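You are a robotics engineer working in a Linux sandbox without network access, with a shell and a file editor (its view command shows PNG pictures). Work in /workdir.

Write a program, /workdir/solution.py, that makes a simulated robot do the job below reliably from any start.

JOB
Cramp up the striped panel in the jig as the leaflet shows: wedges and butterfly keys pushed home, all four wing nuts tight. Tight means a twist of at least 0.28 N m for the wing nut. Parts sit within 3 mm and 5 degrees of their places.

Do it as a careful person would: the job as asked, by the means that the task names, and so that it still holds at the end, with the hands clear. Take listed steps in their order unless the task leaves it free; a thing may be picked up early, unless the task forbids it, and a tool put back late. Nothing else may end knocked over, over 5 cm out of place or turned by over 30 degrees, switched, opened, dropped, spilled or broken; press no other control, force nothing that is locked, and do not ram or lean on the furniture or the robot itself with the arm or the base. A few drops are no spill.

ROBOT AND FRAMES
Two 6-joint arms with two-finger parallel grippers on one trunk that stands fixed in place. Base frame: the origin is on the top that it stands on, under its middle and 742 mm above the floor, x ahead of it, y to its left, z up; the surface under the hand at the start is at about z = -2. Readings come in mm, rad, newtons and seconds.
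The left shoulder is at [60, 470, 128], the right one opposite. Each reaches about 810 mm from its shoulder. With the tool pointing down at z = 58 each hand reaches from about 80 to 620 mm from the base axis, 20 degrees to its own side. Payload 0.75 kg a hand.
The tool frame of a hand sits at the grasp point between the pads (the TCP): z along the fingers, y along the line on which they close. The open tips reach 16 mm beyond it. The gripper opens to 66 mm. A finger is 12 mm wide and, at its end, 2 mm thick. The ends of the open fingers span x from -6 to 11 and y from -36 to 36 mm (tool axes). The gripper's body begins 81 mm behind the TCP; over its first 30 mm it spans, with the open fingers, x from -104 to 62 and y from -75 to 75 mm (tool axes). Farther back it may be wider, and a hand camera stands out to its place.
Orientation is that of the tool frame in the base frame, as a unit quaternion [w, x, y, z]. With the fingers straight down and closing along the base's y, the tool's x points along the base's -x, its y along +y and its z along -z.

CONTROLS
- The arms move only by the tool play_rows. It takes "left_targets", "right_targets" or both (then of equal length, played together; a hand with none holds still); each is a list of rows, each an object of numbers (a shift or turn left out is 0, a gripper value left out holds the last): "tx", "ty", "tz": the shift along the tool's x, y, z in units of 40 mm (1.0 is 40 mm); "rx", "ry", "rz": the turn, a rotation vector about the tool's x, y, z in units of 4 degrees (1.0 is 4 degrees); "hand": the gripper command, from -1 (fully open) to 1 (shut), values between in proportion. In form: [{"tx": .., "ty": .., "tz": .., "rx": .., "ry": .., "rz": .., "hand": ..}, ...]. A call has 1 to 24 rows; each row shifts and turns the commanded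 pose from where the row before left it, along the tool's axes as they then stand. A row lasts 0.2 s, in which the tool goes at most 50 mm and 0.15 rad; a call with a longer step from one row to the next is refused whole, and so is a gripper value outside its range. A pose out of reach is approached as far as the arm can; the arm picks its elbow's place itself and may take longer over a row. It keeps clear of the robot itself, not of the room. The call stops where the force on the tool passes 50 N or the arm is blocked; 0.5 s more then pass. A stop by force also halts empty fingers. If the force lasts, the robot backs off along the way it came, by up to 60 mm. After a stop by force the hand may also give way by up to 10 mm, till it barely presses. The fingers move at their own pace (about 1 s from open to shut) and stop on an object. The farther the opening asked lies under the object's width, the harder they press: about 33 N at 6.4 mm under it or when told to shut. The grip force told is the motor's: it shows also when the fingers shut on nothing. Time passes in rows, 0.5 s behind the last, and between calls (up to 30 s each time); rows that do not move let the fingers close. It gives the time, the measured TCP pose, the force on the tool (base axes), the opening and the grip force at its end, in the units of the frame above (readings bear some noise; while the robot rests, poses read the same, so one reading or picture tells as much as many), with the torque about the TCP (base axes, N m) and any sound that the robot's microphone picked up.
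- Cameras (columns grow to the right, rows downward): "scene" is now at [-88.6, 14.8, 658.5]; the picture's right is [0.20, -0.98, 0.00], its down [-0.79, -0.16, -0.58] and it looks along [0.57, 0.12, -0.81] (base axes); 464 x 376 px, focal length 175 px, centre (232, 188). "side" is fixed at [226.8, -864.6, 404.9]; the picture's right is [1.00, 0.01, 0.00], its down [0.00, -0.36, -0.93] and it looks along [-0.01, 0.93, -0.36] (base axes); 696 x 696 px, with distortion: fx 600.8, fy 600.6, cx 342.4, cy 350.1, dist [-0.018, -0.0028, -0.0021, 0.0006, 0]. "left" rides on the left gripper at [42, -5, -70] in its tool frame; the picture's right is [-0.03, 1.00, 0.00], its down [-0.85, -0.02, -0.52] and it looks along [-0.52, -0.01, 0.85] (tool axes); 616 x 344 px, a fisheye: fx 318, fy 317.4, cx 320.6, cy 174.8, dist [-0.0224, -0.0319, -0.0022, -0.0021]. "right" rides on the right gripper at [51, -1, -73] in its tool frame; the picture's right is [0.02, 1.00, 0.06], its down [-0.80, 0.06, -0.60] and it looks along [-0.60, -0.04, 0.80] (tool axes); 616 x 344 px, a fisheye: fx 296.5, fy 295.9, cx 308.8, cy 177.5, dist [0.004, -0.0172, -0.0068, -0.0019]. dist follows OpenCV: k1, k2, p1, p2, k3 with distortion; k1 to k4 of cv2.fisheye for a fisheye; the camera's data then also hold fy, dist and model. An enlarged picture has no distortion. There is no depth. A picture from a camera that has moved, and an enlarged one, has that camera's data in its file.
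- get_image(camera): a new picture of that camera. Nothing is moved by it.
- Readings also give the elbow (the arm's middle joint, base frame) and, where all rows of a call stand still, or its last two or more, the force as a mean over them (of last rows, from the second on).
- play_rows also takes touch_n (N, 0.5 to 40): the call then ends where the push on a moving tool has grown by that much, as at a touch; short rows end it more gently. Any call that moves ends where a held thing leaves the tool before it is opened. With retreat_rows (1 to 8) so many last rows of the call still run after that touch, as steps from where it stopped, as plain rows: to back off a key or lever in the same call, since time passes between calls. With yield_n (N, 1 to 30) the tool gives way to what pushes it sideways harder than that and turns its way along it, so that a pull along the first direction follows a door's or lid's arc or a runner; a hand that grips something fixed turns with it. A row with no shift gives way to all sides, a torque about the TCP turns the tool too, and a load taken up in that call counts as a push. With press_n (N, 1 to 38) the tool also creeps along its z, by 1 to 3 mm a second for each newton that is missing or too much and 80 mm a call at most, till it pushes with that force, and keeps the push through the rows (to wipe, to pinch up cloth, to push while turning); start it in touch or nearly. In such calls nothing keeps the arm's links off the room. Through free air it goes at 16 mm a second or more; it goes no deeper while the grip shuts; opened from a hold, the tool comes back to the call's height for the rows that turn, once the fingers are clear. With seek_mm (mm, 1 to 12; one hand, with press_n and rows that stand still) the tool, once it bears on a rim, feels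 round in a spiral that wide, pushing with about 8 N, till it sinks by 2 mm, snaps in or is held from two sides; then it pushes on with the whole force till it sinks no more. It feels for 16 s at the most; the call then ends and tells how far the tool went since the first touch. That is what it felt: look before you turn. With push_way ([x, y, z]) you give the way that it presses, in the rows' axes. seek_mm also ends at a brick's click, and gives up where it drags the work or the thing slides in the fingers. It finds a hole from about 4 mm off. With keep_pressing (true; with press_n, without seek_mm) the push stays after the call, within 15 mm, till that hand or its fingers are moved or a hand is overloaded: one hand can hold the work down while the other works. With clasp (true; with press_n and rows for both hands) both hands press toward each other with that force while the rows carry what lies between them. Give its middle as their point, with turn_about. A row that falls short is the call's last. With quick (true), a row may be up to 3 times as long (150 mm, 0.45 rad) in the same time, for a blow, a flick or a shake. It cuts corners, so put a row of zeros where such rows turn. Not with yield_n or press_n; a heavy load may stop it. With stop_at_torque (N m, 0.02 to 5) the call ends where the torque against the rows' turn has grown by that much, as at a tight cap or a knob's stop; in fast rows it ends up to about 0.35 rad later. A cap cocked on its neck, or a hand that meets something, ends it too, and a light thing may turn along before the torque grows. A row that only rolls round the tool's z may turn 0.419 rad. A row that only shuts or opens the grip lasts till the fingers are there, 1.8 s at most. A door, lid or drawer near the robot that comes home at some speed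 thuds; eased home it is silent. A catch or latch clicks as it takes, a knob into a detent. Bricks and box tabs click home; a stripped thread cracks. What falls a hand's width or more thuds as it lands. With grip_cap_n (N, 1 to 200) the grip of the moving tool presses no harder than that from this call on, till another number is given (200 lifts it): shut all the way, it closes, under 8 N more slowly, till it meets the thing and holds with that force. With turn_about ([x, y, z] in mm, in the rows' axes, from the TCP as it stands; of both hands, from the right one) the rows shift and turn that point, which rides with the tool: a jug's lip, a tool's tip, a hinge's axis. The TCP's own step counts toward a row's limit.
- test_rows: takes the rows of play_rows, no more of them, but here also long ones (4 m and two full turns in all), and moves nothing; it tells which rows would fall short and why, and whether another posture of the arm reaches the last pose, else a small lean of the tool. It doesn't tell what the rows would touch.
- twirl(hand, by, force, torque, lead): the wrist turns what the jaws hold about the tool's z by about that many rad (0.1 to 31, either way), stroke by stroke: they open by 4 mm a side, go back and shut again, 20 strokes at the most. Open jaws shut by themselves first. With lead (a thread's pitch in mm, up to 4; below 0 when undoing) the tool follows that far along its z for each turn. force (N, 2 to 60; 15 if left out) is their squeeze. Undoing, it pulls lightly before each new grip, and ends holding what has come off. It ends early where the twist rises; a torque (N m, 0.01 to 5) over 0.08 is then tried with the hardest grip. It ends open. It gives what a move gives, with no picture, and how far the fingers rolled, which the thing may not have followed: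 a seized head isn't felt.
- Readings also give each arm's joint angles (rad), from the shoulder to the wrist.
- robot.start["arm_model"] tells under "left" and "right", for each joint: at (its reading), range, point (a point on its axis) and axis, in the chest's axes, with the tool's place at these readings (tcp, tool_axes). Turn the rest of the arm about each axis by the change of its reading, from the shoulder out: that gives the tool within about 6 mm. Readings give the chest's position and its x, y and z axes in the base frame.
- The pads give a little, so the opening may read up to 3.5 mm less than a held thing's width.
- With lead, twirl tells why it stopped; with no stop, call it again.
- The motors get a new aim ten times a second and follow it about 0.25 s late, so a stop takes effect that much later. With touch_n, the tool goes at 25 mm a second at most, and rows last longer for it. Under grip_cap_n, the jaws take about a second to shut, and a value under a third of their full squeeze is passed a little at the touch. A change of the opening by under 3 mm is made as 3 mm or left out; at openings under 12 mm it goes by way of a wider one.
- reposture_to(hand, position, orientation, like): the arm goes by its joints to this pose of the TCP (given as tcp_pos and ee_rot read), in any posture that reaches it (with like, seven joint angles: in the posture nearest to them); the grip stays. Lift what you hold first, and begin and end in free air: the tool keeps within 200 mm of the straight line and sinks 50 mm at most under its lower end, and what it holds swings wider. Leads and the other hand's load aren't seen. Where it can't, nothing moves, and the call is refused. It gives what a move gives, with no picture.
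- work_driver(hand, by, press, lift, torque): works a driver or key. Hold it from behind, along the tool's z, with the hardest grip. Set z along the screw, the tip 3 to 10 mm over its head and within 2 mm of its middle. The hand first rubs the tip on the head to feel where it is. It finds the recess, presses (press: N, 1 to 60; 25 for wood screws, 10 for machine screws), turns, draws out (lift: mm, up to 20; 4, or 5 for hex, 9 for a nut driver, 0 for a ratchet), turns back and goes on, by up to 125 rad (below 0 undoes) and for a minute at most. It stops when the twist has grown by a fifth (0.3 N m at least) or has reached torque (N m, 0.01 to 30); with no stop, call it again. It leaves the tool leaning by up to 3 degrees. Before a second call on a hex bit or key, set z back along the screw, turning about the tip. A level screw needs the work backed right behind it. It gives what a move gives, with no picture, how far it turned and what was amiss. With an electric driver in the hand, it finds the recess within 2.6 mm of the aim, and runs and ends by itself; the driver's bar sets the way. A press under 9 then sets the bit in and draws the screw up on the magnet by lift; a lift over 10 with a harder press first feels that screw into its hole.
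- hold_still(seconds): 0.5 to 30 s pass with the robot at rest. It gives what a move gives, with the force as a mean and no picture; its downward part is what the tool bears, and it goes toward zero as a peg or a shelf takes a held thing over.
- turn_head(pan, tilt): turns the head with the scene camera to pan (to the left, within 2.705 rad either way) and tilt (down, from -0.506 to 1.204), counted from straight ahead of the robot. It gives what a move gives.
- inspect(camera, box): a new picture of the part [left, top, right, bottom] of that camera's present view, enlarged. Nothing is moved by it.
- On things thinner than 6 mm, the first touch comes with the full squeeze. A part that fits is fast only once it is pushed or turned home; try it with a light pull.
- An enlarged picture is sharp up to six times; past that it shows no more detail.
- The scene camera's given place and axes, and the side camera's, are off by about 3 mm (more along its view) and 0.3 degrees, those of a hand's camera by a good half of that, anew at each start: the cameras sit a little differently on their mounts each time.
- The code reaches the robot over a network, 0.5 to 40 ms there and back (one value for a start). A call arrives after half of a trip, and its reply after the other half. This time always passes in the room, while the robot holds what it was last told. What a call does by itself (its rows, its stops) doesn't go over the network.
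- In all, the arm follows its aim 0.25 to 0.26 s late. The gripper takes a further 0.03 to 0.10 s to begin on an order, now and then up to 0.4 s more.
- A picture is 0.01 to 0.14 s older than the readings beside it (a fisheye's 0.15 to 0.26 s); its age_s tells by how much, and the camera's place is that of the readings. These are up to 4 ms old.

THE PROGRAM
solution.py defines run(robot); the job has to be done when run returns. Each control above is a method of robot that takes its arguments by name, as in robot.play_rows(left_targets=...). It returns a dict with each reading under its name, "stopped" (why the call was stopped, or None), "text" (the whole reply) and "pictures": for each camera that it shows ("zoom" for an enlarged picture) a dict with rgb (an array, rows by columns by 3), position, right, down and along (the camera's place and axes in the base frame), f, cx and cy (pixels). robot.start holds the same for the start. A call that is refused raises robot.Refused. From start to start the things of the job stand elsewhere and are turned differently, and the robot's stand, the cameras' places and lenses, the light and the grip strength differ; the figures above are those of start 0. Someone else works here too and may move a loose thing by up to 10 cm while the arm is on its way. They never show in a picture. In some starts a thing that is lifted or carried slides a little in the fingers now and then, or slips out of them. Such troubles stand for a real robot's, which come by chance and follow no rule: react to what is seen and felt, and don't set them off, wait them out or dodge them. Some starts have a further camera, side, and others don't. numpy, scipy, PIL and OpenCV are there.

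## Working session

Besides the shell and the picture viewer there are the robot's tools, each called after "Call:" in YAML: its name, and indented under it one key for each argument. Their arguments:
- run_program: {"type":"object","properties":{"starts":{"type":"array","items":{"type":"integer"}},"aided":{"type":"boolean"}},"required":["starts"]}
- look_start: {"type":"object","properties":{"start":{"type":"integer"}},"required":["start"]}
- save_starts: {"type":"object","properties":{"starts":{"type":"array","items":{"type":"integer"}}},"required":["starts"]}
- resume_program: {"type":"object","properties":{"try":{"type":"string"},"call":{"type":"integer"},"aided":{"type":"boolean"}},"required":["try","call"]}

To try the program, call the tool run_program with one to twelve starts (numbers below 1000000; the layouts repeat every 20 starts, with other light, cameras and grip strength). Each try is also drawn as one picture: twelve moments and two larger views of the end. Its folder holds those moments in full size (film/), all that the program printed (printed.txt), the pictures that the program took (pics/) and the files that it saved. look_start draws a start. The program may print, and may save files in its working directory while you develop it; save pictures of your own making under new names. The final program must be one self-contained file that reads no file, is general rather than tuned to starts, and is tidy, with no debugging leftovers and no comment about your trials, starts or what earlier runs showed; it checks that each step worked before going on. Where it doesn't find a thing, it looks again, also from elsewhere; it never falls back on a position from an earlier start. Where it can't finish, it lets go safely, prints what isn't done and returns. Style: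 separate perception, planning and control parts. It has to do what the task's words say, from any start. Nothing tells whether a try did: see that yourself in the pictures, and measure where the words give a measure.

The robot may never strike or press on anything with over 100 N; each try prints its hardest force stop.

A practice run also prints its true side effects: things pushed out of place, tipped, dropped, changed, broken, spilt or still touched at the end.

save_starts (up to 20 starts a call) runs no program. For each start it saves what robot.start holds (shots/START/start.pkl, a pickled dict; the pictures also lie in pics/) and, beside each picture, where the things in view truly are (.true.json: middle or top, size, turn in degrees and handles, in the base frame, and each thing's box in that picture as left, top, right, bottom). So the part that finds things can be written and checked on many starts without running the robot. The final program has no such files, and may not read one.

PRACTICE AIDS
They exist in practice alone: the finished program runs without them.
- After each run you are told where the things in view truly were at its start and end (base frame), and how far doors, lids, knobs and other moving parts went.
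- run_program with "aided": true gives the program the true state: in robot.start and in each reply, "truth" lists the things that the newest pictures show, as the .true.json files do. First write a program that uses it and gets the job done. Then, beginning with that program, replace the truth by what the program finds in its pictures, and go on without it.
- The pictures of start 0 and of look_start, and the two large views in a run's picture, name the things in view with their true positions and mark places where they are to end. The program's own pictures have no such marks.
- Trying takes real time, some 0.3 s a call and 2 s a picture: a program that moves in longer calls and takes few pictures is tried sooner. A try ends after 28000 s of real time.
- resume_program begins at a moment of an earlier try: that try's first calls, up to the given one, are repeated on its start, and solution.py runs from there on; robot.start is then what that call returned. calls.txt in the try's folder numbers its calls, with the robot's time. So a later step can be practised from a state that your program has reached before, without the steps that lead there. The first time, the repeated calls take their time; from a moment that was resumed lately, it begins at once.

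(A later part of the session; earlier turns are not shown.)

View /workdir/view/a.png

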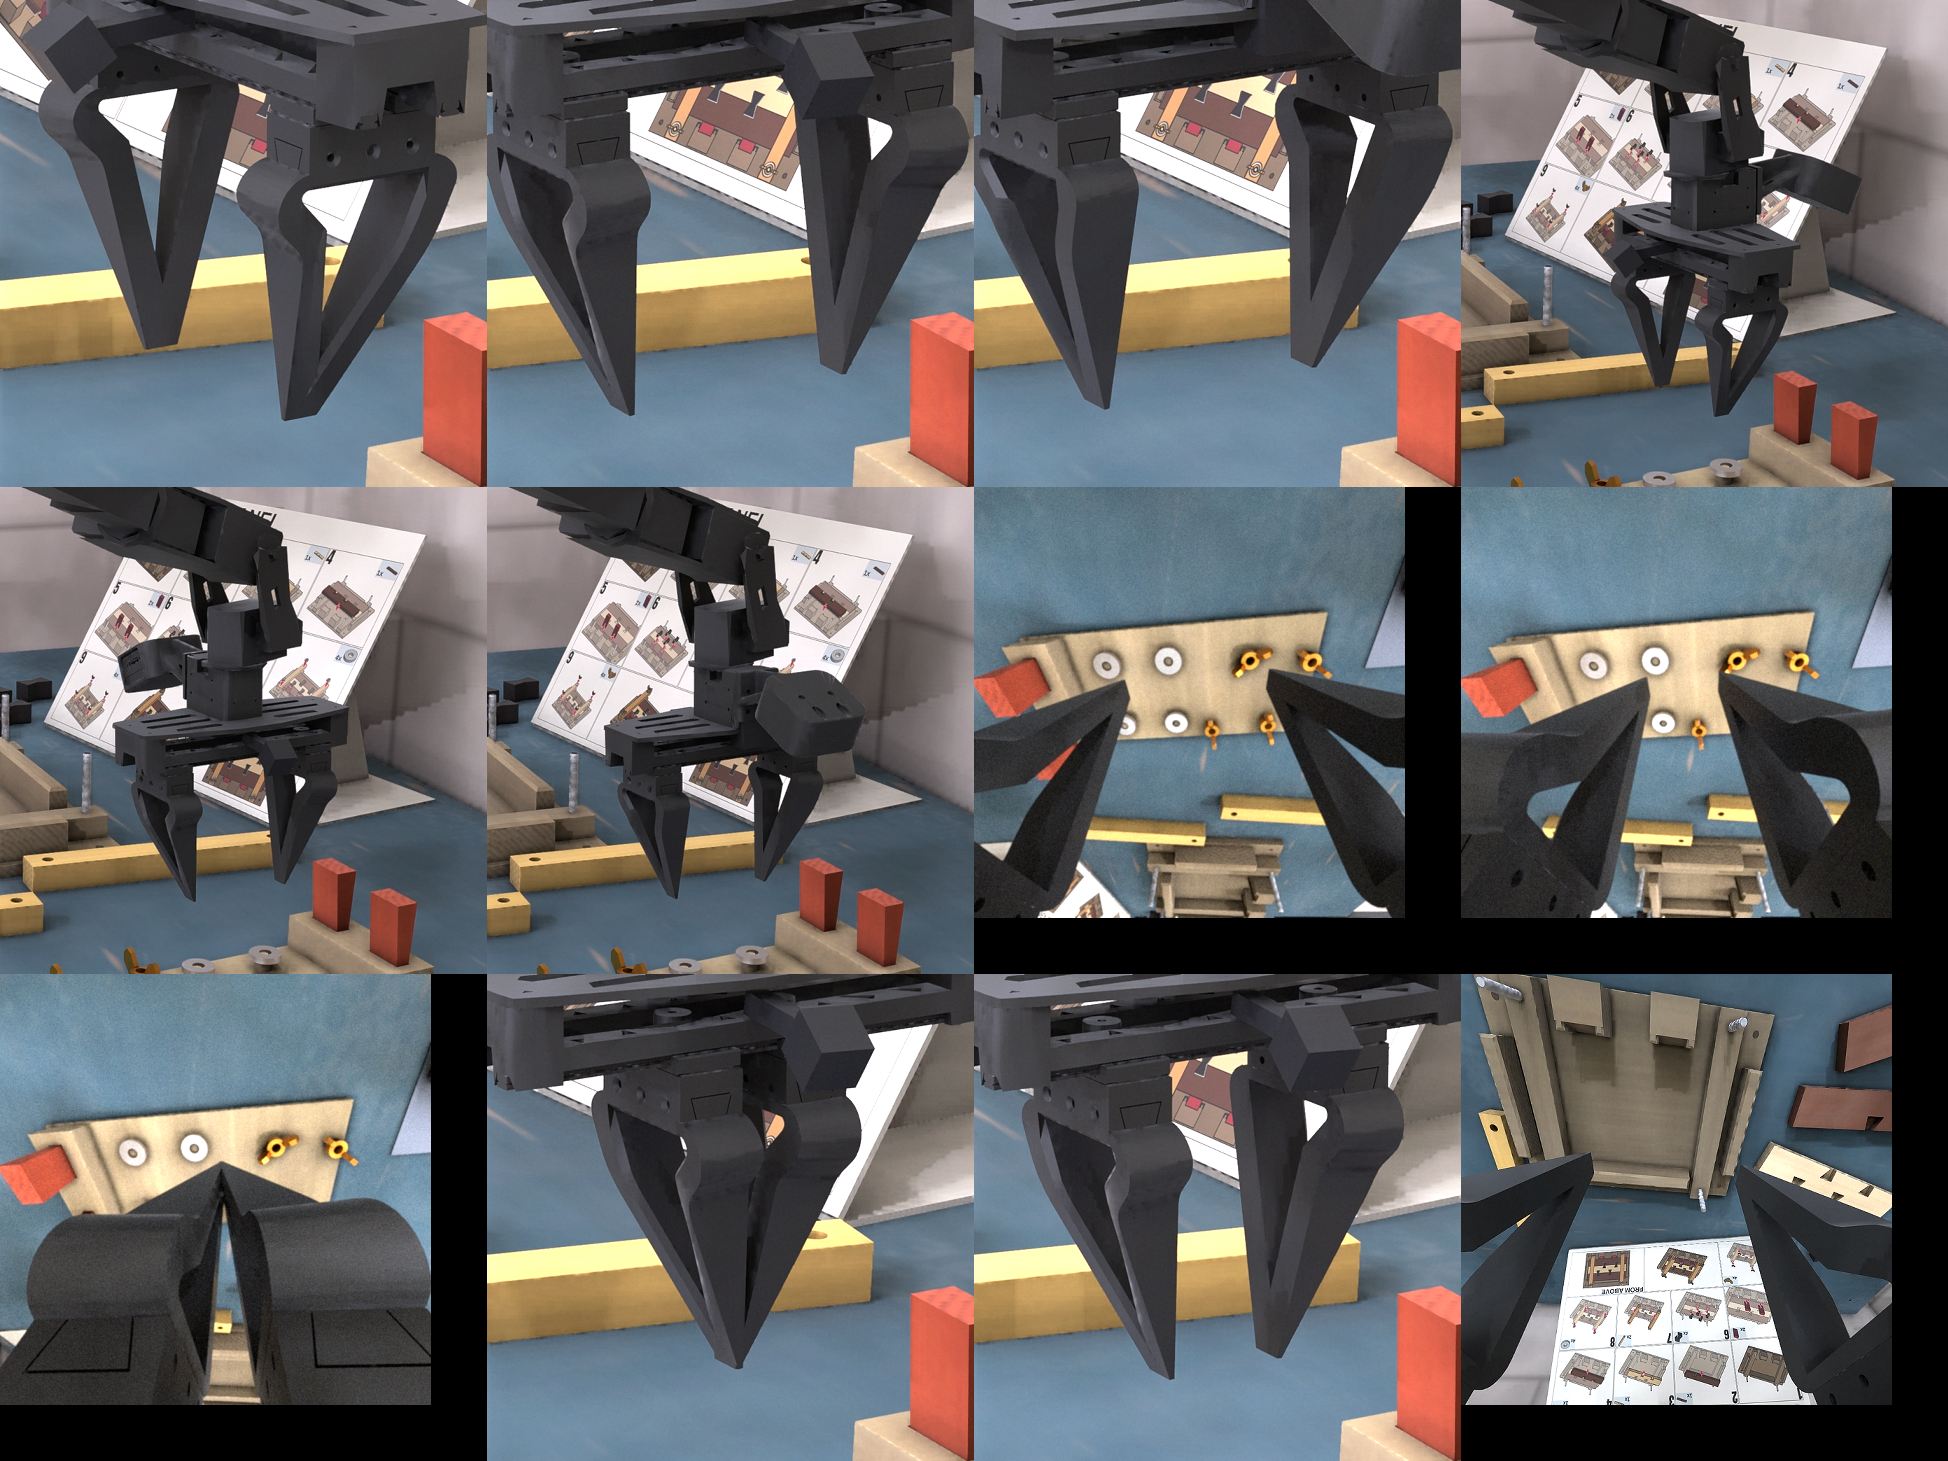

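```bash
cd /workdir && ls -la . src tools exp runs && cat src/a_geometry.py src/b_kinematics.py
```

```text
.:
total 60
drwxr-xr-x 11 agent agent  4096 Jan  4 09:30 .
drwxr-xr-x 22 root  root   4096 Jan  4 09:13 ..
drwxr-xr-x  2 agent agent  4096 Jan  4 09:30 exp
drwxr-xr-x  2 agent agent  4096 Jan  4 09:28 g
drwxr-xr-x  2 agent agent  4096 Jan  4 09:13 pics
drwxr-xr-x  8 agent agent  4096 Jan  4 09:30 runs
drwxr-xr-x 22 agent agent  4096 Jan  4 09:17 shots
-rw-r--r--  1 agent agent 12924 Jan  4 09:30 solution.py
drwxr-xr-x  2 agent agent  4096 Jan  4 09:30 src
drwxr-xr-x  3 agent agent  4096 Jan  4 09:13 start0
drwxr-xr-x  2 agent agent  4096 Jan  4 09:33 tools
drwxr-xr-x  2 agent agent  4096 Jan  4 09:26 view

exp:
total 12
drwxr-xr-x  2 agent agent 4096 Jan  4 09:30 .
drwxr-xr-x 11 agent agent 4096 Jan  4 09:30 ..
-rw-r--r--  1 agent agent 3197 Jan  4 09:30 e1.py

runs:
total 32
drwxr-xr-x  8 agent agent 4096 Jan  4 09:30 .
drwxr-xr-x 11 agent agent 4096 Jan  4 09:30 ..
drwxr-xr-x  4 agent agent 4096 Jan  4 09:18 002_start0
drwxr-xr-x  3 agent agent 4096 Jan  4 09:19 003_start7
drwxr-xr-x  4 agent agent 4096 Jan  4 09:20 004_start9
drwxr-xr-x  4 agent agent 4096 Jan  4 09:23 005_start9
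drwxr-xr-x  4 agent agent 4096 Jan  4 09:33 006_start13
drwxr-xr-x  4 agent agent 4096 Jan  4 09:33 006_start9

src:
total 36
drwxr-xr-x  2 agent agent  4096 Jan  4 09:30 .
drwxr-xr-x 11 agent agent  4096 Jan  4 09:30 ..
-rw-r--r--  1 agent agent  7198 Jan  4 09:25 a_geometry.py
-rw-r--r--  1 agent agent  2550 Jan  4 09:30 b_kinematics.py
-rw-r--r--  1 agent agent 13848 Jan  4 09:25 c_fit.py

tools:
total 60
drwxr-xr-x  2 agent agent 4096 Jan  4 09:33 .
drwxr-xr-x 11 agent agent 4096 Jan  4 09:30 ..
-rw-r--r--  1 agent agent 2186 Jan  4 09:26 bundle.py
-rw-r--r--  1 agent agent  279 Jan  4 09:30 cat.py
-rw-r--r--  1 agent agent 3263 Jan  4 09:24 click.py
-rw-r--r--  1 agent agent  761 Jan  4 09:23 grid.py
-rw-r--r--  1 agent agent  635 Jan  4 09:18 mont.py
-rw-r--r--  1 agent agent 4331 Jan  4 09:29 shapes_dev.py
-rw-r--r--  1 agent agent  766 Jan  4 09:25 t1.py
-rw-r--r--  1 agent agent 1029 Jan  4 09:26 t2.py
-rw-r--r--  1 agent agent 1745 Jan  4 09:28 t3.py
-rw-r--r--  1 agent agent 1312 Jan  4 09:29 t4.py
-rw-r--r--  1 agent agent 2758 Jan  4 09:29 t5.py
-rw-r--r--  1 agent agent 1286 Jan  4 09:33 t6.py
import itertools

import cv2
import numpy as np
from scipy.spatial import ConvexHull
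from scipy.spatial.transform import Rotation

# ======================================================================================
# GEOMETRY: poses (4 x 4, mm) and solid models
# ======================================================================================

DEG = np.pi / 180
X, Y, Z = np.eye(3)


def unit(v):
    v = np.asarray(v, float)
    return v / np.maximum(np.linalg.norm(v, axis=-1, keepdims=True), 1e-12)


def rot(vector):
    return cv2.Rodrigues(np.asarray(vector, float))[0]


def rotvec(matrix):
    return Rotation.from_matrix(matrix[:3, :3]).as_rotvec()


def pose(place=(0, 0, 0), turn=None):
    """A pose from a place and a rotation matrix or vector."""
    out = np.eye(4)
    out[:3, 3] = place
    if turn is not None:
        out[:3, :3] = turn if np.ndim(turn) == 2 else rot(turn)
    return out


def flat(x, y, z=0.0, yaw=0.0):
    return pose((x, y, z), Z * yaw)


def inv(p):
    return pose(-p[:3, :3].T @ p[:3, 3], p[:3, :3].T)


def apply(p, points):
    return np.asarray(points, float) @ p[:3, :3].T + p[:3, 3]


def shifted(p, by):
    return pose(p[:3, 3] + by, p[:3, :3])


def nudged(p, step):
    """The pose shifted and turned along its own axes."""
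    return p @ pose(step[:3], step[3:6])


def difference(a, b):
    """The step with which nudged(a, step) is b."""
    d = inv(a) @ b
    return np.r_[d[:3, 3], rotvec(d)]


def yaw_of(p):
    return np.arctan2(p[1, 0], p[0, 0])


def angle(a, b):
    return np.arccos(np.clip(unit(a) @ unit(b), -1, 1))


def wrap(a, period=2 * np.pi):
    return (a + period / 2) % period - period / 2


def box(x0, x1, y0, y1, z0, z1):
    return np.array(list(itertools.product((x0, x1), (y0, y1), (z0, z1))), float)


def prism(outline, z0, z1):
    return np.array([(x, y, z) for z in (z0, z1) for x, y in outline], float)


def rectangle(x0, x1, y0, y1, z, inset=0.0):
    (x0, x1), (y0, y1) = sorted((x0, x1)), sorted((y0, y1))
    return box(x0 + inset, x1 - inset, y0 + inset, y1 - inset, z, z)[::2]


def bevelled(x0, x1, y0, y1, levels):
    """A block given by (height, inset) pairs."""
    return np.vstack([rectangle(x0, x1, y0, y1, z, inset) for z, inset in levels])


def turned(x, y, levels, sides=24):
    """A round piece given by (height, radius) pairs."""
    a = np.arange(sides) * 2 * np.pi / sides
    grow = 2 / (1 + np.cos(np.pi / sides))
    return np.vstack([np.c_[x + r * grow * np.cos(a), y + r * grow * np.sin(a), np.full(sides, z)]
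                      for z, r in levels])


class Convex:
    """The convex hull of some corners: its planes and its edges."""

    def __init__(self, corners):
        self.corners = np.asarray(corners, float)
        hull = ConvexHull(self.corners)
        _, first = np.unique(hull.equations.round(5) + 0.0, axis=0, return_index=True)
        self.planes = hull.equations[first]
        self.middle = (self.corners.min(0) + self.corners.max(0)) / 2
        self.radius = np.linalg.norm(self.corners - self.middle, axis=1).max()
        normals = hull.equations[:, :3]
        self.edges = [(*sorted(set(hull.simplices[i]) & set(hull.simplices[j])), normals[i], normals[j])
                      for i, others in enumerate(hull.neighbors) for j in others
                      if i < j and normals[i] @ normals[j] < 0.9999]

    def outside(self, points):
        """How far the points lie outside the farthest plane; below zero inside."""
        return (points @ self.planes[:, :3].T + self.planes[:, 3]).max(-1)

    def crossing(self, origin, rays):
        """Where rays enter and leave, as shares of their lengths."""
        slope = rays @ self.planes[:, :3].T
        slope[slope == 0] = 1e-12
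        at = -(self.planes[:, :3] @ origin + self.planes[:, 3]) / slope
        return np.where(slope < 0, at, 0).max(1), np.where(slope > 0, at, 1).min(1).clip(max=1)


class Shape:
    """A solid made of convex pieces with convex cut-outs, and points along its edges."""

    def __init__(self, pieces, scale=1.0, spacing=1.0):
        self.pieces = [(Convex(np.asarray(piece[0]) * scale), [Convex(np.asarray(c) * scale) for c in piece[1:]])
                       for piece in pieces]
        self.hull = Convex(np.vstack([solid.corners for solid, _ in self.pieces]))
        points, ways, faces, lengths, lines = [], [], [], [], []
        for solid, cuts in self.pieces:
            for convex in [solid] + cuts:
                for a, b, face_a, face_b in convex.edges:
                    if convex is not solid and face_a @ face_b > 0.93:
                        continue
                    a, b = convex.corners[a], convex.corners[b]
                    count = max(1, int(round(np.linalg.norm(b - a) / spacing)))
                    points.append(a + np.outer((np.arange(count) + 0.5) / count, b - a))
                    ways += [unit(b - a)] * count
                    faces += [(face_a, face_b)] * count
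                    lengths += [np.linalg.norm(b - a) / count] * count
                    lines += [len(points)] * count
        points, ways, faces = np.vstack(points), np.array(ways), np.array(faces)
        smooth = (faces[:, 0] * faces[:, 1]).sum(1) > 0.93
        keep = self._real_edges(points, ways, faces, smooth)
        self.points, self.ways, self.faces, self.smooth = points[keep], ways[keep], faces[keep], smooth[keep]
        self.lengths, self.lines = np.array(lengths)[keep], np.array(lines)[keep]

    def _real_edges(self, points, ways, faces, smooth):
        """Leaves out what lies inside the solid, in the air or within a flat face."""
        across = np.cross(ways, faces[:, 0])
        filled = sum(self.holds(points + 0.05 * (np.cos(a) * faces[:, 0] + np.sin(a) * across)).astype(int)
                     for a in (np.arange(24) + 0.5) * np.pi / 12)
        return np.where(smooth, (filled > 0) & (filled <= 12), filled % 12 != 0)

    def holds(self, points):
        inside = np.zeros(len(points), bool)
        for solid, cuts in self.pieces:
            here = solid.outside(points) < 0
            for cut in cuts:
                here &= cut.outside(points) > 0
            inside |= here
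        return inside

    def clearance(self, points):
        return np.min([solid.outside(points) for solid, _ in self.pieces], axis=0)

    def hides(self, origin, points, slack=0.5):
        """Which points the solid hides from the origin."""
        rays = points - origin
        far = np.linalg.norm(rays, axis=1)
        hidden = np.zeros(len(points), bool)
        for solid, cuts in self.pieces:
            to = solid.middle - origin
            along = np.clip(rays @ to / far, 0, far)
            near = np.flatnonzero(~hidden & (np.linalg.norm(rays * (along / far)[:, None] - to, axis=1) < solid.radius))
            if len(near):
                enter, leave = solid.crossing(origin, rays[near])
                through = leave - enter
                for cut in cuts:
                    a, b = cut.crossing(origin, rays[near])
                    through -= (np.minimum(b, leave) - np.maximum(a, enter)).clip(0)
                hidden[near] = through * far[near] > slack
        return hidden
from a_geometry import *
class Kinematics:
    """One arm: waist, shoulder, elbow, forearm roll, wrist pitch and tool roll."""

    def __init__(self, model, chest):
        used = [0, 1, 3, 4, 5, 6]
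        points, axes = np.array(model["point"])[used], np.array(model["axis"])[used]
        at = np.array(model["at"])[used]
        self.signs = np.array([axes[0, 2], 1, 1, axes[0, 2], 1, axes[0, 2]]).round()
        self.low, self.high = np.sort(np.array(model["range"])[used] * self.signs[:, None]).T
        self.shoulder = points[1] + chest
        self.upper = np.linalg.norm(points[2] - points[1])
        self.crank = np.arctan2((points[2] - points[1]) @ np.cross(axes[1], Z), (points[2] - points[1])[2]) - at[1]
        self.fore = np.linalg.norm(points[4] - points[2])
        self.hand = np.linalg.norm(model["tcp"] - points[4])

    def chain(self, joints):
        """The tool's pose, and a point and the axis of each joint."""
        waist = rot(Z * joints[0])
        elbow = self.shoulder + self.upper * waist @ rot(Y * (joints[1] + self.crank))[:, 2]
        fore = waist @ rot(Y * (joints[1] + joints[2])) @ rot(Z * joints[3])
        wrist = elbow + self.fore * fore[:, 2]
        tool = fore @ rot(Y * joints[4]) @ rot(Z * joints[5])
        return (pose(wrist + self.hand * tool[:, 2], tool),
                np.array([self.shoulder, self.shoulder, elbow, wrist, wrist, wrist]),
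                np.array([Z, waist[:, 1], waist[:, 1], fore[:, 2], fore[:, 1], tool[:, 2]]))

    def tool(self, joints):
        return self.chain(joints)[0]

    def jacobian(self, joints, point=None):
        tool, points, axes = self.chain(joints)
        return np.vstack([np.cross(axes, (tool[:3, 3] if point is None else point) - points).T, axes.T])

    def joints(self, tool):
        """The joint angles for a pose; beyond reach, those of the stretched arm."""
        wrist = tool[:3, 3] - self.hand * tool[:3, 2] - self.shoulder
        waist = np.arctan2(wrist[1], wrist[0])
        bend = np.arccos(np.clip((wrist @ wrist - self.upper ** 2 - self.fore ** 2) / (2 * self.upper * self.fore), -1, 1))
        lean = (np.arctan2(np.hypot(*wrist[:2]), wrist[2])
                - np.arctan2(self.fore * np.sin(bend), self.upper + self.fore * np.cos(bend)))
        rest = (rot(Z * waist) @ rot(Y * (lean + bend))).T @ tool[:3, :3]
        return np.array([waist, lean - self.crank, bend + self.crank, np.arctan2(rest[1, 2], rest[0, 2]),
                         np.arccos(np.clip(rest[2, 2], -1, 1)), np.arctan2(rest[2, 1], -rest[2, 0])])
```

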